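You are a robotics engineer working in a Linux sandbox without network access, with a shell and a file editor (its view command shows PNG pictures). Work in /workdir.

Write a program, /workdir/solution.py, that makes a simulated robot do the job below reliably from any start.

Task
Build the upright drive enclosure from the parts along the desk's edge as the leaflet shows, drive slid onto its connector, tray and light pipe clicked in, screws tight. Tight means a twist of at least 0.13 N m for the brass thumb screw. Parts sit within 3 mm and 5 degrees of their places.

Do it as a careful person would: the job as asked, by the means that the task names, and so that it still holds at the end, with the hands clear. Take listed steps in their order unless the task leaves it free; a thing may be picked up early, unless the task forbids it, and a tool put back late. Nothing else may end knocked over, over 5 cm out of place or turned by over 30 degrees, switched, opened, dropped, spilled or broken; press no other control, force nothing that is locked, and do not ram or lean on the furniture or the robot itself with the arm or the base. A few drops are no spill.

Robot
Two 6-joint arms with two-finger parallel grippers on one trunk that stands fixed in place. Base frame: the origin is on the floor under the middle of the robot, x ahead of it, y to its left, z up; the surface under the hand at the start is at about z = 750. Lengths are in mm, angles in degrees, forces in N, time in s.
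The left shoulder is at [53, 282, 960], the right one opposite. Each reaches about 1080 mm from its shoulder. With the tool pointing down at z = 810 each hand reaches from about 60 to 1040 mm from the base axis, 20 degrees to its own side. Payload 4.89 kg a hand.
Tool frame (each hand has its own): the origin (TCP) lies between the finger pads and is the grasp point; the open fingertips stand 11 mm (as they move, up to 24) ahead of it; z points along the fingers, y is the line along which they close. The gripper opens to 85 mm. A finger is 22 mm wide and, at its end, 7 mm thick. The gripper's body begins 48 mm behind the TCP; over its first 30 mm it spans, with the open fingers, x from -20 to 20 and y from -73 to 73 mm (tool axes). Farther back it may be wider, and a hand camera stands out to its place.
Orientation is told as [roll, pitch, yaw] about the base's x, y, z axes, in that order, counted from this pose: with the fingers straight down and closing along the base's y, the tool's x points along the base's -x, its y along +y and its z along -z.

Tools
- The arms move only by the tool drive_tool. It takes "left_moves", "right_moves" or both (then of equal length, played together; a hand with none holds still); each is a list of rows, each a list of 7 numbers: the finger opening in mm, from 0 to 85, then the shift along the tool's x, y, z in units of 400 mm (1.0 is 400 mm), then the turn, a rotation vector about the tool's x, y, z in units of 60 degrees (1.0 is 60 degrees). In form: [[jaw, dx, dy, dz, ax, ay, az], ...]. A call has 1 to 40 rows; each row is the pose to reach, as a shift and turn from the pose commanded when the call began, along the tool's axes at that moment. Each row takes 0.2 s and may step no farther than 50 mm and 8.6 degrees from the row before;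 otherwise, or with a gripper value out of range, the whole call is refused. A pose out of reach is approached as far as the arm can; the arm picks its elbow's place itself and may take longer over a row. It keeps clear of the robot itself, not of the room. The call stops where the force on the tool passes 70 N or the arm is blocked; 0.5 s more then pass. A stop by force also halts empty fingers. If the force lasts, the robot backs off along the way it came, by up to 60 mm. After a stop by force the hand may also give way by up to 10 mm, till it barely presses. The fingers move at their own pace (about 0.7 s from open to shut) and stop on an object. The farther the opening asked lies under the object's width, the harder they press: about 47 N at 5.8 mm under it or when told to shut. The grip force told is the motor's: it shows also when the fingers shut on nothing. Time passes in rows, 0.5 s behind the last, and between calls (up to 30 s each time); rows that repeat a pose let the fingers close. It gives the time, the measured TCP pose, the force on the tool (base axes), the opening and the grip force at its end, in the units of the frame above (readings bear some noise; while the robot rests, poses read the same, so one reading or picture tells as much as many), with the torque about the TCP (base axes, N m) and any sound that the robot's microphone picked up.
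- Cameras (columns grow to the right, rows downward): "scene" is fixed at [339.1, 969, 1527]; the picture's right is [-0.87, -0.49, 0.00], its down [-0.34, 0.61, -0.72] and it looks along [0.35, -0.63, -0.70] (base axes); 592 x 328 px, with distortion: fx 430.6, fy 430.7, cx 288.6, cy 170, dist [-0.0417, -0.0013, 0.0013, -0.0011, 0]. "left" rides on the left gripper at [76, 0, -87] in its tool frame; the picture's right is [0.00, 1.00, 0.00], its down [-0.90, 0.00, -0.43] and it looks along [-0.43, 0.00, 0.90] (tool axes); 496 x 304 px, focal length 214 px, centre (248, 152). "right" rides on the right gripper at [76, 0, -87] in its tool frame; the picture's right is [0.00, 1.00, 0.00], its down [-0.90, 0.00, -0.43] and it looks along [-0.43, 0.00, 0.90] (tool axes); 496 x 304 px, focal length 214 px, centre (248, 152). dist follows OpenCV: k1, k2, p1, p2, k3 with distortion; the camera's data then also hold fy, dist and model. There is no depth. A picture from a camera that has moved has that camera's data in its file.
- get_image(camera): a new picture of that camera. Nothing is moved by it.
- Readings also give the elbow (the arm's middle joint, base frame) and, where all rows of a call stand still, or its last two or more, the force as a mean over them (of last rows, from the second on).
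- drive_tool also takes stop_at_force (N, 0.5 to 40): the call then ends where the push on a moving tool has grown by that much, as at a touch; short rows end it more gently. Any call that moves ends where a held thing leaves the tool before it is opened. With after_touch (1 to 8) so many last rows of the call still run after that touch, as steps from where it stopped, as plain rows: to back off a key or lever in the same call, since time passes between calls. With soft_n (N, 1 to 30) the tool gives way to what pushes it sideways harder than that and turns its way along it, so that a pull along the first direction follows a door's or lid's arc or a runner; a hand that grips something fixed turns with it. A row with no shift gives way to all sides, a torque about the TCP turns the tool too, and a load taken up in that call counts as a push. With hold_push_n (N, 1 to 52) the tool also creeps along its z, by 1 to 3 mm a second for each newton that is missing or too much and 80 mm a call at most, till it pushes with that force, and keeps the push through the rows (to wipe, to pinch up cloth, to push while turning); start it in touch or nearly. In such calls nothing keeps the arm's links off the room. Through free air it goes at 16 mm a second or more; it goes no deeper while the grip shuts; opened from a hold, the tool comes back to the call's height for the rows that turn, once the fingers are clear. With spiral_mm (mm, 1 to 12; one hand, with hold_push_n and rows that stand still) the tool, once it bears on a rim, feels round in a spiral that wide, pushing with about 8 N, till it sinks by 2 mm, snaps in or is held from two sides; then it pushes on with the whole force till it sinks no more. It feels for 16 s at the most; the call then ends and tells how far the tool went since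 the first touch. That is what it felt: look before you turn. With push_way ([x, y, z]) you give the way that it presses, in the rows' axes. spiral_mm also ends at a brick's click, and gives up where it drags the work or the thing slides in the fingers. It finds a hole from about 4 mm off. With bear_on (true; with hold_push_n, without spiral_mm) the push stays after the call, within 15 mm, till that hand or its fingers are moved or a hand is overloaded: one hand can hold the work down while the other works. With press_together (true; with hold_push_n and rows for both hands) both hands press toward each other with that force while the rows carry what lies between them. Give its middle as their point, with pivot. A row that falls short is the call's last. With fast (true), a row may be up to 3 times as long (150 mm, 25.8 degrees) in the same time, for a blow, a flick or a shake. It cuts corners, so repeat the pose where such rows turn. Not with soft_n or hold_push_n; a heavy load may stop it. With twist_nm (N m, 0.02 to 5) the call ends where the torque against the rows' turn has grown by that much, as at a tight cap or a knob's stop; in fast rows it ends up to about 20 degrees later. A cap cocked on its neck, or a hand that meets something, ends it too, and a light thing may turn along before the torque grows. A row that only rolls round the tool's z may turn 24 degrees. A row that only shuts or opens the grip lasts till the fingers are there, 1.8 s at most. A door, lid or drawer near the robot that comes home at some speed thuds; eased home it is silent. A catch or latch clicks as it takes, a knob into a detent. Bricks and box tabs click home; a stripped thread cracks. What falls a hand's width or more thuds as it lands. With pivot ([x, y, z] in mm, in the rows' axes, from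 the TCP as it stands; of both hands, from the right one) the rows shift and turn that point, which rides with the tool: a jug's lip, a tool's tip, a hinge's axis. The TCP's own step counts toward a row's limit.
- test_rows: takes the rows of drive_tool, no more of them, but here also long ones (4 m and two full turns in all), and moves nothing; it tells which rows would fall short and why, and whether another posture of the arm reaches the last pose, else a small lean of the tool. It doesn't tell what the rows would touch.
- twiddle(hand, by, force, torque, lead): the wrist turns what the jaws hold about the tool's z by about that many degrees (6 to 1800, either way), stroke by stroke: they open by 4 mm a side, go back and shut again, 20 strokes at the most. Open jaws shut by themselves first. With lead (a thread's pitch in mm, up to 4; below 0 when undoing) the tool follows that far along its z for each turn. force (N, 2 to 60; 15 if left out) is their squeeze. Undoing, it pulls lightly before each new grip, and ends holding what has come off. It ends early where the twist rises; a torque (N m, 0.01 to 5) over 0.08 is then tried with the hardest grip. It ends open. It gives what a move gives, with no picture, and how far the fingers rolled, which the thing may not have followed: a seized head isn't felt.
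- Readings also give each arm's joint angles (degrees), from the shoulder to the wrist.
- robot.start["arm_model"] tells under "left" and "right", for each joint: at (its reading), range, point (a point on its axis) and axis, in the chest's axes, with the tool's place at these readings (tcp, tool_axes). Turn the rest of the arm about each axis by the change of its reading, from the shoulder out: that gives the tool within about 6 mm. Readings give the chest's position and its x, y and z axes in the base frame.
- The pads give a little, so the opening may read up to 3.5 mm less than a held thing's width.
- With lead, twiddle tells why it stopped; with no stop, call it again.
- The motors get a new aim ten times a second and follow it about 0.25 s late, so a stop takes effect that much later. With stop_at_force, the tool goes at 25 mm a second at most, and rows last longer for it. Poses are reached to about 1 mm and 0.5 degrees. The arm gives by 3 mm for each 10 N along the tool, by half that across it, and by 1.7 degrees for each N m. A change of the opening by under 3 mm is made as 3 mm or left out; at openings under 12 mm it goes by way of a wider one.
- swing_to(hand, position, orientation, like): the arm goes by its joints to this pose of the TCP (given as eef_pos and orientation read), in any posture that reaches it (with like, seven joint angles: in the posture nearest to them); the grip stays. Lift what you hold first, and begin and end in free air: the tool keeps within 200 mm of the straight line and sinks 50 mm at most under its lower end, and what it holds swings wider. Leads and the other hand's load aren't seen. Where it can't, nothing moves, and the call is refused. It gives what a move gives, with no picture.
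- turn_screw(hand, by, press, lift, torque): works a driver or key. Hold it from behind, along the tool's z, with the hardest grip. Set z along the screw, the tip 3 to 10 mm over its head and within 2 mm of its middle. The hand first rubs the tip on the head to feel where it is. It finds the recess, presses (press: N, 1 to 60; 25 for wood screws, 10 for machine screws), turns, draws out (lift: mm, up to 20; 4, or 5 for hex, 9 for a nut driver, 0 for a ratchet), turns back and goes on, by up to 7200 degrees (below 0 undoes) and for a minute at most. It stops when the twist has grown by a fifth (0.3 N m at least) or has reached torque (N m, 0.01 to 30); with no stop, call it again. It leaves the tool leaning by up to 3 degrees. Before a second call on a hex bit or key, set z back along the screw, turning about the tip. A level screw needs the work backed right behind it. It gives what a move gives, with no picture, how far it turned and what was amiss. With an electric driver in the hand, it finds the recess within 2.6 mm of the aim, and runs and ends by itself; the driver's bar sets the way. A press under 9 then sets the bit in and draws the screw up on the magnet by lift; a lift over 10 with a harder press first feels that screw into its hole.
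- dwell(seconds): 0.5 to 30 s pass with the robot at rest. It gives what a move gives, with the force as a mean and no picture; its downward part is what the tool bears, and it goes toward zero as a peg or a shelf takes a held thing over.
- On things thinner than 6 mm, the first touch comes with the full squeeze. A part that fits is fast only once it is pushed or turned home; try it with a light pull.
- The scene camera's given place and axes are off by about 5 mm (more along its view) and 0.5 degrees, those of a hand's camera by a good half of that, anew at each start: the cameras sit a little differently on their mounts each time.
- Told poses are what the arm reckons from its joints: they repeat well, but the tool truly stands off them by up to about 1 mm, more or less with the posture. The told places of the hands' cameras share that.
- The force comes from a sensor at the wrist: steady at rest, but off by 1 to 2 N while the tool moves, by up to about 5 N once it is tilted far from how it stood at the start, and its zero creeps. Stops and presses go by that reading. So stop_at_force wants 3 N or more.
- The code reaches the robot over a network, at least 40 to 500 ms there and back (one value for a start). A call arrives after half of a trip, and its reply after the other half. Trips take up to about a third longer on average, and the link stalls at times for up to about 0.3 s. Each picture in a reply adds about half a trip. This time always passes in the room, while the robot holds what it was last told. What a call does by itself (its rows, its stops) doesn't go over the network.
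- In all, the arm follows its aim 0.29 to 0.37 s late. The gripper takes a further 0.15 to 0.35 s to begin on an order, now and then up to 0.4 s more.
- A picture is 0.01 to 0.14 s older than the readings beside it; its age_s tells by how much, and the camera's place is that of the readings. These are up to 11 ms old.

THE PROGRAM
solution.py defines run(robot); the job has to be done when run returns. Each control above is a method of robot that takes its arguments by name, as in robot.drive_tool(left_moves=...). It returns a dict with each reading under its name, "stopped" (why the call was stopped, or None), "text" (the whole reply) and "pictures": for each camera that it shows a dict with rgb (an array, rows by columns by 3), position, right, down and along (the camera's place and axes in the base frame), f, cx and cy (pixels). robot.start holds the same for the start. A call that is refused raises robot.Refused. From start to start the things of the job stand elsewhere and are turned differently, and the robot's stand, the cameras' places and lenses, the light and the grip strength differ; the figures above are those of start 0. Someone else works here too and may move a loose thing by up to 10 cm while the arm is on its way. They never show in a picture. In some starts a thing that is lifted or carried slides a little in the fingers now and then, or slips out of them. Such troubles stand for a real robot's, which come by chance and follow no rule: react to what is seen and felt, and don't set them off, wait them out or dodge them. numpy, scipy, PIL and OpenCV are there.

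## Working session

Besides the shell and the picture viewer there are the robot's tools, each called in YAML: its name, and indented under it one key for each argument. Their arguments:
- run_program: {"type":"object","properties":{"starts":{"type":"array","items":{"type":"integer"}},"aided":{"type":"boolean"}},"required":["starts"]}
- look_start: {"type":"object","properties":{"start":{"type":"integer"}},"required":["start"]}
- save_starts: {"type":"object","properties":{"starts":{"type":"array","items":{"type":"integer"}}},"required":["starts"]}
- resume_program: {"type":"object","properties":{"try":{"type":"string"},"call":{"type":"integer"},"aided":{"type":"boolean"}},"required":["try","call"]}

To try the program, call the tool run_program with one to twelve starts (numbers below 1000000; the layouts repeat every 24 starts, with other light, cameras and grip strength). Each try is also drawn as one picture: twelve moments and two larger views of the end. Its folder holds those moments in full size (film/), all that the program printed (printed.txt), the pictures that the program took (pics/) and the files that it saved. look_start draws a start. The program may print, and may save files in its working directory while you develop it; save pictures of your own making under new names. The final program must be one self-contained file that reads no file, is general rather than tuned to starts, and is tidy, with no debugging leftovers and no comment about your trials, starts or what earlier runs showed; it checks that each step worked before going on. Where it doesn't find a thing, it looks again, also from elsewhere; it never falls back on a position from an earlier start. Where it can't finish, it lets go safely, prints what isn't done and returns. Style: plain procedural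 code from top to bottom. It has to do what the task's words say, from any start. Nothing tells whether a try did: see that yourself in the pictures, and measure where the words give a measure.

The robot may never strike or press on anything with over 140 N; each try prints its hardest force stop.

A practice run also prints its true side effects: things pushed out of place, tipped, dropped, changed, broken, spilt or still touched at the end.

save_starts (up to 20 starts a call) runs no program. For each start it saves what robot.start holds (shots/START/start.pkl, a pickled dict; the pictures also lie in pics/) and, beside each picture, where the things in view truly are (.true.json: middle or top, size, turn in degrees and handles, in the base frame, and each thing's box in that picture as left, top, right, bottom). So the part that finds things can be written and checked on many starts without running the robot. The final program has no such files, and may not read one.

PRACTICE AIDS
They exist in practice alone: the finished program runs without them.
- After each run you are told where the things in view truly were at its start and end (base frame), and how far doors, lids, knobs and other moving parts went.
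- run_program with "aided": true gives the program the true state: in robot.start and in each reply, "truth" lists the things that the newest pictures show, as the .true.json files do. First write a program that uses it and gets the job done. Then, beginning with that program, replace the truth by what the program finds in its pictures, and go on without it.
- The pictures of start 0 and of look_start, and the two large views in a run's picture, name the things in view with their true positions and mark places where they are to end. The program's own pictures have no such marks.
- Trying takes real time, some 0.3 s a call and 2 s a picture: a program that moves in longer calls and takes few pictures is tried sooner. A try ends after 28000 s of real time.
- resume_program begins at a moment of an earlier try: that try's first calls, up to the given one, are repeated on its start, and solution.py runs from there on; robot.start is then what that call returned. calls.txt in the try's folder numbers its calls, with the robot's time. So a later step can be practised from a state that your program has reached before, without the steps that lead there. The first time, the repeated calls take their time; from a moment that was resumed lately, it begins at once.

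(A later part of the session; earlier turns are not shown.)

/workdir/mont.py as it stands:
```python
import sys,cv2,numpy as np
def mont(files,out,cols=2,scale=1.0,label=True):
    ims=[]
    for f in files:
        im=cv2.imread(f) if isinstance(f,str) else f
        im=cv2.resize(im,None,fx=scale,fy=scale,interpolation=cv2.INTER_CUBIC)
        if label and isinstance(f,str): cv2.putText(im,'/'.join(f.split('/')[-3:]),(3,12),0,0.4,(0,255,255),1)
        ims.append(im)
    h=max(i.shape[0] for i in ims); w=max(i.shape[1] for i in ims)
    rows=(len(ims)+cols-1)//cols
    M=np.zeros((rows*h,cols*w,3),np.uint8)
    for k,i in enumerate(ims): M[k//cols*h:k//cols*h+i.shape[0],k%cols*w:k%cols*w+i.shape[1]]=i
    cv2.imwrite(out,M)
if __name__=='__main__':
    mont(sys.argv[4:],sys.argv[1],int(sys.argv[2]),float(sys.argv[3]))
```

```bash
cd /workdir; python3 - <<'E'
from mont import mont
d='runs/050_start127/pics/'
mont([d+n+'.png' for n in '688_right 690_right 695_left 697_left 701_left 714_left 729_right 732_right 735_right 746_right 756_right 830_right'.split()],'v/a.png',3,1.0)
E
sed -n 685,748p runs/050_start127/calls.txt | tr '\n' ';'
```

```text
685 2024.0 s drive_tool;686 2026.3 s drive_tool;687 2028.4 s drive_tool;688 2039.6 s drive_tool;689 2043.7 s drive_tool;690 2046.3 s drive_tool;691 2046.4 s get_image;692 2047.5 s drive_tool;693 2050.4 s drive_tool;694 2052.3 s drive_tool;695 2054.2 s drive_tool;696 2056.8 s drive_tool;697 2065.3 s drive_tool;698 2065.3 s get_image;699 2071.7 s drive_tool;700 2071.8 s get_image;701 2083.3 s drive_tool;702 2083.4 s get_image;703 2089.5 s drive_tool;704 2089.6 s get_image;705 2096.6 s drive_tool;706 2096.7 s get_image;707 2105.0 s drive_tool;708 2105.1 s get_image;709 2115.7 s drive_tool;710 2116.0 s get_image;711 2121.6 s drive_tool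;712 2121.6 s get_image;713 2124.2 s drive_tool;714 2126.8 s drive_tool;715 2132.9 s drive_tool;716 2132.9 s get_image;717 2134.6 s drive_tool;718 2136.9 s drive_tool;719 2138.9 s drive_tool;720 2141.2 s drive_tool;721 2149.2 s drive_tool;722 2152.5 s drive_tool;723 2152.6 s get_image;724 2153.7 s drive_tool;725 2156.8 s drive_tool;726 2158.7 s drive_tool;727 2160.5 s drive_tool;728 2163.5 s drive_tool;729 2172.2 s drive_tool;730 2174.1 s drive_tool;731 2174.1 s get_image;732 2180.5 s drive_tool;733 2180.6 s get_image;734 2190.5 s drive_tool;735 2190.6 s get_image;736 2197.5 s drive_tool;737 2197.6 s get_image;738 2201.2 s drive_tool;739 2206.7 s drive_tool;740 2212.6 s drive_tool;741 2212.7 s get_image;742 2214.1 s drive_tool;743 2216.4 s drive_tool;744 2217.3 s drive_tool;745 2218.2 s drive_tool;746 2219.1 s drive_tool;747 2219.9 s drive_tool;748 2220.8 s drive_tool;
```

View /workdir/v/a.png

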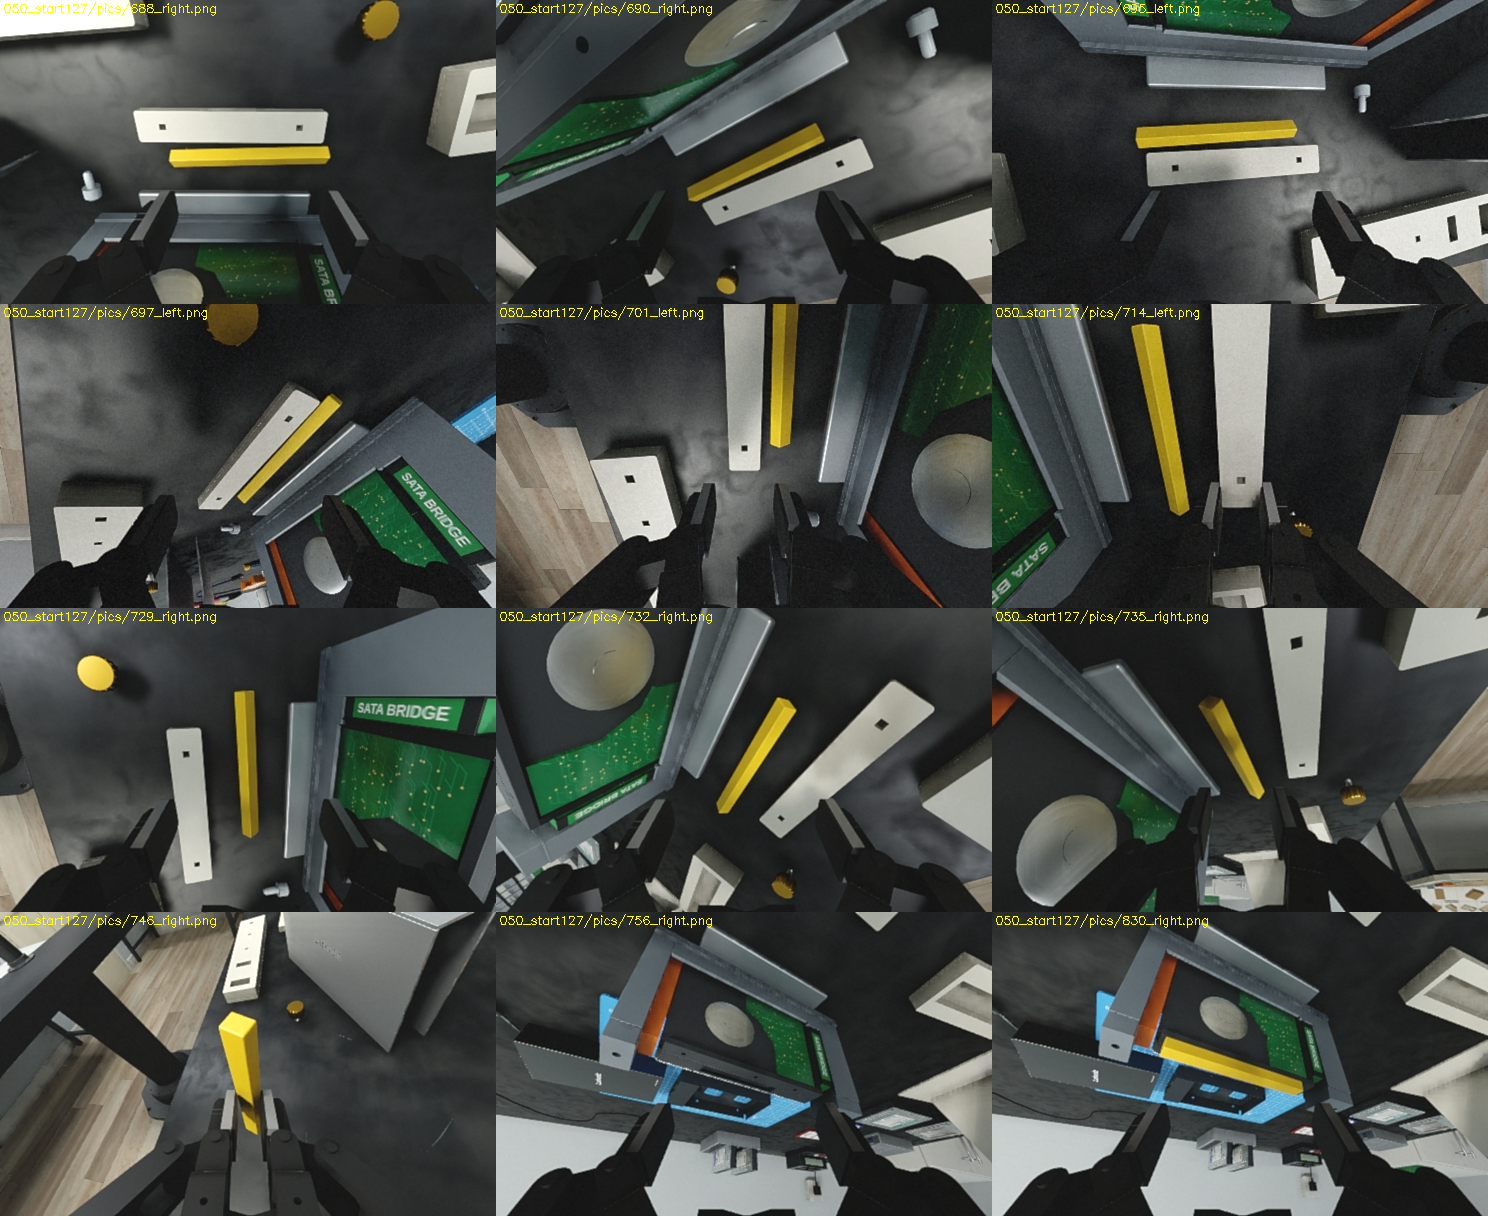

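```bash
cd /workdir
cat runs/050_start151/printed.txt; cat dev/src/70_look.py; cat dev/t_stuck.py
```

```text
Setback: something has slipped from the left hand.
Setback: something has slipped from the right hand.
Setback: something has slipped from the right hand.
Setback: the wedge is not to be found.
Setback: the wedge is not to be found.
Setback: the wedge is not to be found.
Setback: the wedge is not to be found.
Setback: the wedge is not to be found.
Not fitted: wedge, rail, sleeve, screw, screw, pipe.
# ---------------------------------------------------------------- looking

# Places from which the hands overlook the desk: x, y, yaw and lean.
STATIONS = {'left': [(680, 400, 0, 0), (700, 180, 0, 0), (820, 120, 0, 8), (860, 360, 0, 0), (860, 330, 150, 0),
                     (810, 110, 120, 0), (740, 60, 90, 0)],
            'right': [(700, -500, 0, 0), (700, -260, 0, 0), (700, -20, 0, 0), (820, -60, 0, 12), (860, -300, 0, 5),
                      (860, -540, 0, 5), (850, -400, -150, 0), (820, -150, -120, 0)]}
# Large and colourful things come first: what has been found is left out when looking for the rest.
INVENTORY = ['sleeve', 'leaflet', 'tray', 'board', 'rail', 'wedge', 'parts holder', 'stand', 'drive', 'drive holder',
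             'rail holder', 'screw', 'screw', 'pad', 'pad', 'pad', 'pipe']
# Turns that leave a part's outline much the same, and the height of the point about which they go.
FLIPS = {'rail': (5, [*FLANKS, turn(x=180)]), 'board': (48, [turn(x=180), turn(y=180)]),
         'wedge': (52, [turn(x=180)]), 'sleeve': (60, [turn(x=180)]), 'screw': (6, [turn(x=180)]),
         'pipe': (5.5, [turn(x=180)])}
# How far a bar may be rolled about its length when it lies propped on something.
ROLLS = {'rail': np.array([45, 0, 0]), 'wedge': np.array([0, 0, 45])}


def middle_of(thing):
    return carry(thing.pose, SHAPES[thing.kind].middle)


def top_of(thing):
    return np.r_[middle_of(thing)[:2], carry(thing.pose, SHAPES[thing.kind].corners)[:, 2].max()]


def relocate(thing, pose):
    motion = pose @ inv(thing.pose)
    for each in joined(thing):
        each.pose = motion @ each.pose


def shelves():
    """The heights at which a part that fell may have come to lie: on the desk, on low things, on the enclosure."""
    tops = [top_of(thing)[2] for thing in state.things if thing.step and thing.kind in ('drive', 'sleeve')]
    return [DESK, DESK + 10, DESK + 20, *sorted(tops)[-1:]]


def miss(thing, reason):
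    """Notes that the thing is not where it seemed to be."""
    thing.missed = True
    state.mirages[thing.kind].append(middle_of(thing))
    return Setback(f'the {thing.kind} {reason}')


def overview(attempt):
    """Views of the whole desk, from other places at each attempt. They also calibrate the cameras."""
    views = []
    for side, stations in STATIONS.items():
        seen = []
        for x, y, yaw, lean in stations:
            station = shift(x - 15 * (attempt % 2), y + 25 * SIDES[side] * (attempt % 3), DESK + 310)
            travel(side, station @ turn(z=yaw) @ turn(y=-lean) @ DOWN, 85)
            seen.append(look(side))
        state.mounts[side] = calibrate(seen)
        views += [make_view(view.rgb, view.tool, state.mounts[side], 85, view.f, view.centre) for view in seen]
    return views


def take_stock(views):
    """Keeps the things that are still seen in their places, and searches the desk for all others."""
    state.front = state.front or desk_front(views)
    again = bool(state.things)
    if stand := placed(STEPS[0]):
        relocate(stand, follow(stand, views)[0])
    state.things = [thing for thing in state.things if thing.step
                    or thing.doubted and misses_at(thing.kind, thing.pose, state.mirages[thing.kind]) < 2
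                    or not thing.missed and refined(thing.kind, thing.pose, views, on_desk(thing))[1] > 0.35]
    for index, kind in enumerate(INVENTORY):
        if sum(thing.kind == kind for thing in state.things) > INVENTORY[:index].count(kind):
            continue
        area = (state.front, -680), (1030, 900) if kind == 'leaflet' else (1010, 480)
        doubted = again and kind in ORDER
        if kind == 'drive holder' and state.things[-1].kind == 'drive':
            pose = state.things[-1].pose
        else:
            pose, _ = find(kind, views, area, on_desk(), shelves() if doubted else [DESK], state.mirages[kind])
        if pose is None:
            raise Setback(f'the {kind} is not to be seen')
        if kind == 'leaflet':
            pose = hunt([(SHAPES[kind], pose)], views, pose, (20, 3, 0.5, 0.1, 0.1, 1), on_desk())[0] @ pose
            pose, _ = refined(kind, pose, views, on_desk())
        if kind not in ORDER:
            pose = shift(*pose[:2, 3], DESK) @ turn(z=np.degrees(np.arctan2(pose[1, 0], pose[0, 0])))
        state.homes.setdefault(kind, pose[:2, 3])
        state.things.append(SimpleNamespace(kind=kind, pose=pose, hand=None, step=None, missed=False, doubted=doubted,
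                                            side='left' if pose[1, 3] > 0 else 'right'))


def viewpoints(side, thing, point):
    """Two tool poses from which the camera sees the thing well round the point, from different sides."""
    shape, pose = body(thing)
    spots = carry(pose, shape.points[::len(shape.points) // 40 + 1])
    axis, screens, options = np.cross((0, 0, 1), toward_shoulder(side, point)), on_desk(thing), []
    for height, lean, yaw in itertools.product((60, 100, 150, 210), (0, 15, 30), range(0, 360, 30)):
        at = shift(*point) @ turn(*lean * axis) @ turn(z=yaw) @ DOWN @ shift(z=-height)
        if joints(side, at, 6) is not None:
            view = SimpleNamespace(pose=at @ CAMERA, hand=hand_bodies(at, 85)[:1], **state.lens)
            ray = point - view.pose[:3, 3]
            worth = in_sight(view, spots, screens).mean() ** 2 / norm(ray)
            options.append(SimpleNamespace(at=at, way=unit(ray), worth=worth))
    for _ in range(2):
        options.sort(key=lambda option: -option.worth)
        chosen = next((option for option in options if arm_gap(side, option.at, 85, on_desk()) > 11), None)
        if not chosen:
            raise Setback(f'there is no room to look at the {thing.kind}')
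        yield chosen.at
        for option in options:
            option.worth *= min(0.7, norm(np.cross(option.way, chosen.way)))


def displacement(bodies, views, frame, spread, screens):
    """Like `fit`, but a large motion is believed only if it fits clearly better than a small one."""
    near, far = (fit(bodies, views, frame, limit, screens) for limit in (np.minimum(spread, 0.4), spread))
    return far if far[1] > near[1] + 0.08 else near


def refit(thing, guess, views):
    """The thing's pose near the guess, fitted together with all that is joined to it, and how well it fits."""
    shape, group = SHAPES[thing.kind], joined(thing)
    tilt = 0.1 if thing.step else sway(thing.kind, guess)
    motion, match = displacement([(SHAPES[each.kind], guess @ inv(thing.pose) @ each.pose) for each in group], views,
                                 shift(*carry(guess, shape.middle)), (3, 3, 1, tilt, tilt, 1 + 100 / shape.radius),
                                 on_desk(*group))
    return motion @ guess, match * (0.5 if colourless(thing.kind, motion @ guess, views) else 1)


def lookalikes(kind, pose, views):
    """Poses that are easily taken for this one: turned over, turned round, or shifted along a line of sight."""
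    shape, (level, flips) = SHAPES[kind], FLIPS.get(kind, (0, []))
    core, sunk = shape.solids[0].mean(axis=0), DESK - lowest([(shape, pose)])
    hub = carry(pose, core)
    poses = [pose @ shift(z=level) @ flip @ shift(z=-level) for flip in flips]
    small = kind not in TELLTALES and norm(np.ptp(carry(pose, shape.corners), axis=0)[:2]) < 55
    floor = DESK - sunk * (abs(sunk) > 8)
    rests = [resting(kind, rest, floor=floor) for rest, _ in RESTS[kind]] if kind in ('screw', 'pad') else []
    for start, yaw in itertools.product([pose, *rests], range(0, 360, 30 if small else 180)):
        poses.append(shift(*hub[:2]) @ turn(z=yaw) @ shift(*-carry(start, core)[:2]) @ start)
    if 1.5 < abs(sunk) < 10:
        poses += [shift(*ray * sunk / ray[2]) @ pose for ray in (hub - view.pose[:3, 3] for view in views)]
    return poses


def shank_shows(pose, views):
    """How clearly a screw's steel shank is seen where the pose puts it, from 0 to 1; in between where it is hidden."""
    spots, contrasts = carry(pose, np.array([(0, 0, -6), (0, 0, -8), (0, 0, -10)])), []
    for view in views:
        aside = 6 * unit(np.cross(pose[:3, 2], view.pose[:3, 3] - spots[0]))
        pixels, _ = project(view, spots + np.array([[-aside], [0 * aside], [aside]]))
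        blues = np.log(colours_at(view.rgb, pixels)[..., 2] + 15.0)
        contrasts += list(((-1, 2, -1) @ blues)[in_sight(view, spots, [(SCREW_HEAD, pose)])])
    return np.clip(max(contrasts, default=0.5), 0, 1)


def colourless(kind, pose, views):
    """Whether a part of a bright colour shows nothing of it where the pose puts it."""
    if kind not in ('pad', 'wedge', 'rail', 'screw'):
        return False
    bulk = carry(pose, SHAPES[kind].solids[0])
    spots = bulk[bulk[:, 2] > bulk[:, 2].max() - 14].mean(axis=0) + box(4, 4, (-2, 0))[None]
    samples = (colours_at(view.rgb, project(view, spots)[0]) for view in views)
    return all(likeness(sample, SHAPES[kind].colour).mean() < 0.15 for sample in samples)


def likeliest(thing, fits, views):
    """The fit with most to speak for it: edges that are borne out, a usual way to lie, and being near the last pose."""
    def evidence(result):
        pose, match = result
        bodies = [(SHAPES[thing.kind], pose)]
        edges = sum(len(visible_edges(bodies, view)[0]) for view in views) / len(SHAPES[thing.kind].points)
        usual = max((odds for rest, odds in rests_of(thing.kind) if abs(rest[2, 2] - pose[2, 2]) < 0.4), default=0)
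        sunk = max(0, DESK - 1.5 - lowest(bodies))
        shank = thing.kind == 'screw' and shank_shows(pose, views)
        return (match - chance) * edges + 0.12 * (usual + shank) - 0.05 * sunk - norm((pose - thing.pose)[:3, 3]) / 4000

    chance = min(0.38, 0.7 * max(map(score_of, fits)))
    return max(fits, key=evidence)


def search(thing, views):
    """The pose of a loose thing, and how well it fits. It may have been moved, turned, tipped over or propped up."""
    kind, shape, middle, screens = thing.kind, SHAPES[thing.kind], middle_of(thing)[:2], on_desk(thing)
    fits = [refit(thing, thing.pose, views)]
    found, _ = find(kind, views, (middle - 120, middle + 120), screens, [DESK] if fits[0][1] > 0.5 else shelves())
    to_beat = fits[0][1] + (0.06 if fits[0][1] > 0.33 else -0.1)
    if found is not None and (rival := refit(thing, found, views))[1] > to_beat:
        fits = [rival]
    flat, least = fits[0]
    guesses = [guess for guess in (thing.pose, found) if guess is not None and least < 0.5]
    if kind in ROLLS and least < 0.55 and abs(flat[2, :3] @ ROLLS[kind]) < 20:
        guesses += [flat @ shift(*shape.middle) @ turn(*way * ROLLS[kind]) @ shift(*-shape.middle) for way in (1, -1)]
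    for guess in guesses:
        motion, match = hunt([(shape, guess)], views, shift(*carry(guess, shape.middle)), (4, 4, 4, 7, 7, 5), screens)
        if match > max(0.4, least + 0.12) and not colourless(kind, motion @ guess, views):
            fits.append((motion @ guess, match))
    pose, match = likeliest(thing, fits, views)
    rivals = [refit(thing, guess, views) for guess in lookalikes(kind, pose, views)]
    pose, match = likeliest(thing, [(pose, match), *rivals], views)
    if kind in TELLTALES and norm(turn_of(inv(thing.pose) @ pose @ turn(z=180))) < 20:
        pose = pose @ turn(z=180)
    return right_way_round(kind, pose, views), match


def follow(thing, views):
    """The pose of a part that is built in, and how well it fits. The whole enclosure may have been dragged or moved."""
    leader, middle, group = refit(thing, thing.pose, views), middle_of(thing), joined(thing)
    guesses = [thing.pose @ shift(along) for along in fan(40, 8) if along]
    if leader[1] < 0.48:
        screens = on_desk(*group)
        drag, _ = hunt([body(each) for each in group], views, shift(*middle), (12, 12, 0.3, 0.1, 0.1, 6), screens)
        marker = min(group, key=lambda each: INVENTORY.index(each.kind))
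        found, _ = find(marker.kind, views, (middle[:2] - 120, middle[:2] + 120), screens, [marker.pose[2, 3]])
        guesses += [drag @ thing.pose] + ([] if found is None else [found @ inv(marker.pose) @ thing.pose])
    rival = max((refit(thing, guess, views) for guess in guesses), key=score_of)
    return rival if rival[1] > leader[1] + 0.06 else leader


def track(thing, views):
    """Finds the thing again in close views."""
    pose, match = follow(thing, views) if thing.step else search(thing, views)
    thing.doubted = thing.missed = False
    faint = is_dark(thing.kind, pose) or thing.kind == 'screw' and shank_shows(pose, views) == 1
    sunken = lowest([(SHAPES[thing.kind], pose)]) < DESK - 4
    if match < (0.24 if faint else 0.33) or sunken or colourless(thing.kind, pose, views):
        raise miss(thing, 'is not where it was')
    relocate(thing, pose)
    polish(thing, views)


def polish(thing, views):
    tilt = 0.1 + (thing.kind == 'board' and not thing.step)
    relocate(thing, refined(thing.kind, thing.pose, views, on_desk(thing), 0.5, 0.5, tilt)[0])


def inspect(side, thing, point=None, subject=None):
    """Looks closely at the thing, at a point in its frame or at a subject on it, and corrects its pose."""
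    subject = subject or thing
    for _ in range(3):
        before, views = middle_of(thing), []
        for at in viewpoints(side, subject, top_of(subject) if point is None else carry(thing.pose, point)):
            travel(side, at, 85)
            views.append(look(side))
        track(thing, views)
        if norm(middle_of(thing) - before) < 10:
            return views
    raise Setback(f'the {thing.kind} does not keep still')


def confirm(thing, views, latest, least):
    """Checks in the latest view that the thing has stayed in its place, and corrects its pose from all views."""
    if len(visible_edges([body(thing)], latest, on_desk(thing))[0]) > 20:
        pose, match = refit(thing, thing.pose, [latest])
        if match < least or norm((pose - thing.pose)[:3, 3]) > 3.5:
            return False
    polish(thing, [*views, latest])
    return True


"""stuck states: loads one, and plays the planner forward. usage: t_stuck.py NAME..."""
import sys; ARGS=sys.argv[1:]; sys.argv=sys.argv[:1]
from dv import *
import lay
def ps(P): return '(%.0f,%.0f,%.0f)'%tuple(P[:3,3])
def load(name):
    vars(state).update(shunned=[],setbacks=[],mirages={k:[] for k in SHAPES},spare=6)
    if name=='127':
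        T,state.front,state.homes=pickle.load(open('/tmp/s127.pkl','rb')); state.things=[SimpleNamespace(**t) for t in T]
        state.site=shift(853,30,750)@turn(z=90); part('sleeve').pose=shift(724,-484,750)@turn(z=-90); part('rail').pose=shift(z=1)@part('rail').pose
        for st in STEPS[:8]:
            t=loose(st.kind)[0]; t.pose=seat_of(st)@shift(DRIVE_TRAVEL*(st.kind=='drive')); t.step=st
        state.finished=8
    else:
        T,state.site,*more=pickle.load(open(f'/tmp/fuzz{name}.pkl','rb')); state.things=[SimpleNamespace(**t) for t in T]
        for t in state.things: t.step=None if t.step is None else STEPS[t.step]; t.hand=None
        state.finished=sum(bool(t.step) for t in state.things); state.homes={t.kind:t.pose[:2,3] for t in state.things}
        state.front=more[0] if more else min(carry(t.pose,SHAPES[t.kind].corners)[:,0].min() for t in state.things)-12
def play(limit=30):
    steps=list(STEPS[state.finished:]); out=[]
    for _ in range(limit):
        if not steps: return True,out
        t0=time.time()
        try: t,h=lib.next_move(steps[0])
        except Setback as e: return False,out+[str(e)]
        P=seat_of(steps[0]) if h.spot is None else h.spot
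        out.append(f'{t.kind}'+('' if h.spot is None else ('~' if not h.width else '')+'->'+ps(P))+('[%.0fs]'%(time.time()-t0))*(time.time()-t0>8))
        if t.step: relocate(t,P); state.site=part('stand').pose
        else: t.pose=P
        if h.spot is None: t.step=steps.pop(0); state.finished+=1
    return False,out
if __name__=='__main__':
    ims=[]
    for n in ARGS:
        load(n); ims.append(lay.draw(state.things,n,state.front,K=0.9)[:,200:1100]); ok,out=play(); print(n,ok,*out,flush=True)
    lay.sheet(ims,'v/a.png',2)
```

```bash
cd /workdir; cat dev/src/50_arm.py; cat /tmp/ver050.txt
```

```text
# ---------------------------------------------------------------- what is known, and moving the arms

class Setback(Exception):
    """A step did not go as planned."""


state = SimpleNamespace()
SHOULDER = np.array([60, 420, 960])
JOINT_RANGES = np.array([(-165, 165), (-90, 108), (10, 160), (-60, 268), (20, 160), (-171, 171)])


def tool(side):
    roll, pitch, yaw = state.reading[side + '_orientation']
    return shift(*state.reading[side + '_eef_pos']) @ turn(z=yaw) @ turn(y=pitch) @ turn(x=roll) @ DOWN


def opening(side):
    return state.reading[side + '_gripper_width']


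def force(side):
    return np.array(state.reading[side + '_force'])


def gripping(side):
    return state.jaws[side] == 0 and opening(side) > 0.8


def other(side):
    return 'right' if side == 'left' else 'left'


def held(side):
    return next((thing for thing in state.things if thing.hand == side), None)


def body(thing):
    return SHAPES[thing.kind], thing.pose


def note(reading):
    """Takes in a reply of the robot; held things have moved with their hands."""
    state.reading = reading
    state.clicked |= any(sound in reading['text'].partition('heard')[2] for sound in ('snap', 'click'))
    for thing in state.things:
        if thing.hand:
            thing.pose = tool(thing.hand) @ thing.in_hand
    return reading


def mirrored(side, pose):
    mirror = np.diag([1, SIDES[side], 1, 1])
    return mirror @ pose @ mirror


def links(side, angles):
    """Poses of the forearm, the two wrist housings and the tool."""
    forearm = shift(*SHOULDER) @ turn(z=-angles[0]) @ turn(y=angles[1]) @ shift(z=425) @ turn(y=angles[2])
    inner = forearm @ shift(y=-134, z=392) @ turn(y=-angles[3])
    outer = inner @ shift(100) @ turn(x=angles[4] - 90)
    hand = outer @ turn(z=angles[5]) @ DOWN @ shift(z=242)
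    return [mirrored(side, pose) for pose in (forearm, inner @ turn(y=90), outer, hand)]


def leeway(angles):
    return np.minimum(angles - JOINT_RANGES[:, 0], JOINT_RANGES[:, 1] - angles)


def joints(side, pose, spare=0):
    """The joint angles that put the tool at the pose, or None where a joint has less than that to spare."""
    pose = mirrored(side, pose)
    x, y, z = pose[:3, 3] - 242 * pose[:3, 2] - SHOULDER
    out = np.sqrt(max(0, x * x + y * y - 134 ** 2))
    pan = np.arctan2(-134, out) - np.arctan2(y, x)
    axes = turn(z=np.degrees(pan)) @ pose @ DOWN
    pitch, roll, spin = np.arctan2(axes[0, 2], axes[2, 2]), np.arccos(axes[1, 2].clip(-1, 1)), np.arctan2(*axes[1, :2])
    out, z = out - 100 * np.cos(pitch), z + 100 * np.sin(pitch)
    elbow = np.arccos(np.clip((out * out + z * z - 425 ** 2 - 392 ** 2) / (2 * 425 * 392), -1, 1))
    lift = np.arctan2(out, z) - np.arctan2(392 * np.sin(elbow), 425 + 392 * np.cos(elbow))
    angles = np.degrees([pan, lift, elbow, lift + elbow - pitch, roll, spin])
    return angles if leeway(angles).min() > spare else None


def arm_bodies(side, pose, width):
    return [*hand_bodies(pose, width), *zip((FOREARM, WRIST, WRIST), links(side, joints(side, pose, -np.inf)))]


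def lowest(bodies):
    return min(carry(pose, shape.corners)[:, 2].min() for shape, pose in bodies)


def on_desk(*but):
    """The bodies of all things that no hand holds, but for the given ones."""
    return [body(thing) for thing in state.things if not thing.hand and not any(thing is each for each in but)]


def arm_gap(side, pose, width, obstacles):
    """The room that the arm has at the pose. All but the fingers stay above the height of desk clutter."""
    jaws, *rest = arm_bodies(side, pose, width)
    room = min(lowest(rest) - DESK - 25, 12 * (lowest([jaws]) - DESK + 1.5))
    return room if room < 0 else min(room, gap([jaws], obstacles), gap(rest, obstacles, 15) - 3)


def drive(side, poses, **options):
    """Moves the tool through the poses. Gives the reason if it was stopped."""
    reason = None
    for first in range(0, len(poses), 40):
        origin = inv(tool(side))
        rows = [[float(state.jaws[side]), *(step_of(origin @ pose) / np.repeat((400, 60), 3)).tolist()]
                for pose in poses[first:first + 40]]
        if reason := note(state.robot.drive_tool(**{side + '_moves': rows}, **options))['stopped']:
            break
    if reason and 'left the tool' in reason:
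        raise Setback(f'something has slipped from the {side} hand')
    return reason


def straight(start, goal, stride):
    step = step_of(inv(start) @ goal)
    count = int(max(norm(step[:3]) / stride, norm(step[3:]) / 7)) + 1
    return [start @ nudge(step * (row + 1) / count) for row in range(count)]


def in_strides(poses, stride):
    return [pose for start, goal in zip(poses, poses[1:]) for pose in straight(start, goal, stride)]


def move(side, goal, stride=10, **options):
    if joints(side, goal) is None:
        raise Setback(f'the {side} arm is at the end of its reach')
    return drive(side, straight(tool(side), goal, stride), **options)


def feel(side, goal, stride=2.5):
    """Moves slowly toward the goal. Tells whether something was touched on the way."""
    return move(side, goal, stride, stop_at_force=6)


def press(side, push, way=(0, 0, -1), poses=None, **options):
    way = tool(side)[:3, :3].T @ way
    drive(side, poses or [tool(side)] * 8, hold_push_n=push, push_way=way.tolist(), **options)


def set_jaws(side, width):
    state.jaws[side] = width
    drive(side, [tool(side)] * 4)


def settle(side, goal, point, finest):
    """Brings a point that rides with the tool, told as it lies at the goal, as near to its place as the arm can."""
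    free = force(side)
    for tolerance in finest + np.array([0, 0, 0, 0.05, 0.05, 0.1, 0.15, 0.25, 0.4]):
        if norm(force(side) - free) > 7:
            return
        error = point - carry(tool(side) @ inv(goal), point)
        if norm(turn_of(inv(tool(side)) @ goal)) > 1.5 * tolerance:
            move(side, goal, 5)
        elif norm(error * (1, 1, 0.4)) > tolerance:
            move(side, shift(*error) @ tool(side), 5)


def toward_shoulder(side, point):
    return unit((SHOULDER * (1, SIDES[side], 1) - point) * (1, 1, 0))


def raised(side, pose, height):
    """Poses from this one up to the height, drawn toward the shoulder as far as the reach demands."""
    poses = [pose]
    for z in np.linspace(pose[2, 3], height, max(1, int(np.ceil((height - pose[2, 3]) / 25)) + 1))[1:]:
        pulled = (shift(*pull * toward_shoulder(side, pose[:3, 3])) @ shift(z=z - poses[-1][2, 3]) @ poses[-1]
                  for pull in range(0, 36, 5))
        poses += itertools.islice((pose for pose in pulled if joints(side, pose) is not None), 1)
        if poses[-1][2, 3] < z - 1:
            break
    return poses


def swing(side, start, goal, bulge):
    """Poses along which the joints turn evenly, but for a bulge to one side."""
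    first, last = joints(side, start, -np.inf), joints(side, goal)
    count = int(norm((last - first) / (2, 2, 3.5, 5, 6, 6.5)) + abs(bulge) / 25 + 1)
    aside = bulge * unit(np.cross((0, 0, 1), (goal - start)[:3, 3]))
    between = [shift(*aside * np.sin(np.pi * share) ** 0.5) @ links(side, first + (last - first) * share)[-1]
               for share in np.linspace(0, 1, count + 2)[1:-1]]
    return in_strides([start, *between, goal], 40)


def rest_pose(side):
    return shift(450, 470 * SIDES[side], 1080) @ DOWN


def sagging(poses, clear):
    """The way, lowered along its course for as long as that leaves it clear with some height to spare."""
    heights = []
    for pose in poses:
        drops = itertools.count(pose[2, 3] % 10 - 10, 10)
        drop = next(drop for drop in drops if not clear(shift(z=-drop - 25) @ pose))
        heights.append(pose[2, 3] - drop)
    way = [poses[0]] * 2
    for index, pose in enumerate(poses[1:-1]):
        pose = shift(z=min(0, max(heights[index:index + 3]) - pose[2, 3])) @ pose
        if norm(step_of(inv(way[-2]) @ pose)) > 3:
            way.append(pose)
    return way[1:] + poses[-1:]


def route(side, goal, obstacles, bulge):
    """A way to the goal on which the arm and its load touch nothing, or None.

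    An empty hand makes long ways high above the parts; a load is carried no higher than it has to be.
    """
    start, load = tool(side), held(side)

    def cargo(pose):
        return [(SHAPES[load.kind], pose @ load.in_hand)] if load else []

    def room(pose, width):
        return min(arm_gap(side, pose, width, obstacles), gap(cargo(pose), obstacles))

    def above(pose, level):
        return pose[2, 3] + DESK + level - lowest(cargo(pose) + hand_bodies(pose, 0))

    def aloft(pose, level, spare=0):
        return above(pose, level) < pose[2, 3] and joints(side, pose, spare) is not None

    def clear(poses, width, needed):
        return all(room(pose, width) >= needed for pose in poses)

    before, after = opening(side), opening(side) if load else state.jaws[side]
    leaving, arriving = min(8, room(start, before) - 1), np.clip(room(goal, after) - 1, -4, 8)
    far = norm((goal - start)[:2, 3]) > 130
    levels = (170, 230, 290, 145, 100, 55) if far and not load else (55, 100, 145, 170, 230, 290)
    for needed, level in itertools.product([11] if bulge else [11, 5, min(2, leaving, arriving)], levels):
        up, down = raised(side, start, above(start, level)), raised(side, goal, above(goal, level))
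        across = swing(side, up[-1], down[-1], bulge)
        if (all(aloft(pose, 42, 3 if bulge else -np.inf) for pose in across)
                and all(clear(across, width, needed) for width in set(np.linspace(before, after, 3).round()))
                and clear(in_strides(up, 10), before, min(needed, leaving))
                and clear([goal, *in_strides(down, 10)], after, min(needed, arriving))):
            if not load:
                return up, across + down[::-1]
            low = sagging(up + across + down[::-1], lambda pose: aloft(pose, 20) and clear([pose], before, 11))
            return [], in_strides(low, 16)
    return None


def peril(load, poses):
    """How much is at stake along a way: more where it is long, high, or near to the desk's edge or its clutter."""
    total = 0
    for pose in poses:
        place = pose @ load.in_hand
        margin = min(place[0, 3] - state.front, state.front + 360 - place[0, 3])
        total += max(0, lowest([(SHAPES[load.kind], place)]) - DESK) ** 1.5 / np.clip(margin + 20, 5, 120)
    return total


def travel(side, goal, width=None):
    """Goes to the goal through free air and sets the jaws on the way. The other arm rests unless it holds something.

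    Unless it comes wide open, just to look, the hand feels its way over the last stretch. Tells whether it arrived.
    """
    idle, load = other(side), held(side)
    if not gripping(idle) and not np.allclose(goal, rest_pose(side)):
        rest(idle)
    before, after = state.jaws[side], state.jaws[side] if width is None else width
    state.jaws[side] = after
    obstacles = on_desk() + arm_bodies(idle, tool(idle), opening(idle))
    bulges = () if joints(side, goal) is None else (0, 60, -60, 130, -130) if load else (0,)
    ways = [way for bulge in bulges if (way := route(side, goal, obstacles, bulge))]
    state.jaws[side] = before
    if not ways:
        state.shunned.append(goal)
        raise Setback(f'the {side} arm has no free way')
    up, onward = min(ways, key=lambda way: peril(load, way[1]) if load else 0)
    last = []
    while after < 85 and onward and norm((onward[-1] - goal)[:2, 3]) < 22:
        last.insert(0, onward.pop())
    for state.jaws[side], poses in [(before, up), (after, onward)] if after != before else [(after, up + onward)]:
        if drive(side, poses):
            raise Setback(f'the {side} arm was stopped on its way')
    if touched := drive(side, last, stop_at_force=12):
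        drive(side, raised(side, tool(side), tool(side)[2, 3] + 12))
    return not touched


def rest(side):
    if norm((tool(side) - rest_pose(side))[:3, 3]) > 10:
        travel(side, rest_pose(side), None if held(side) else 85)


def look(side):
    """Takes a picture with the hand's camera."""
    picture = state.robot.get_image(camera=side)['pictures'][side]
    hand = tool(side)
    axes = Rotation.from_matrix(np.array([picture[axis] for axis in ('right', 'down', 'along')]).T)
    hand[:3, :3] = axes.as_matrix() @ CAMERA[:3, :3].T
    state.lens = {'f': picture['f'], 'centre': np.array([picture['cx'], picture['cy']]) - 0.5}
    return make_view(np.asarray(picture['rgb'], np.uint8), hand, state.mounts[side], opening(side), **state.lens)


153 pad0 0.6/1d(0.81) pad1 0.5/1d(0.87) pad2 0.6/0d(0.86) board 1.8/1d(0.61) drive 1.0/3d(0.63) wedge 0.6/0d(0.81) rail 0.7/1d(0.92) sleeve 0.5/0d(0.82) screw0 unseen screw1 0.5/0d(0.60) pipe 0.7/0d(0.56)
134 pad0 0.6/0d(0.86) pad1 0.1/1d(0.90) pad2 0.6/0d(0.86) board 0.6/1d(0.52) drive 2.4/2d(0.64) wedge 1.2/1d(0.66) rail 1.3/1d(0.87) sleeve 0.3/0d(0.83) screw0 0.6/1d(0.83) screw1 0.6/0d(0.62) pipe 0.8/1d(0.60)
132 pad0 0.2/0d(0.87) pad1 0.4/0d(0.87) pad2 0.3/1d(0.87) board 0.9/1d(0.64) drive 0.3/0d(0.66) wedge 0.4/1d(0.82) rail 0.8/0d(0.88) sleeve 0.5/0d(0.75) screw0 unseen screw1 0.4/1d(0.67) pipe 0.2/0d(0.55)
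133 pad0 0.7/0d(0.87) pad1 0.5/1d(0.88) pad2 0.5/0d(0.86) board 0.5/0d(0.67) drive 1.3/1d(0.65) wedge 0.5/1d(0.72) rail 0.4/0d(0.89) sleeve 0.2/0d(0.82) screw0 0.3/1d(0.60) screw1 0.5/0d(0.74) pipe 0.1/0d(0.62)
```

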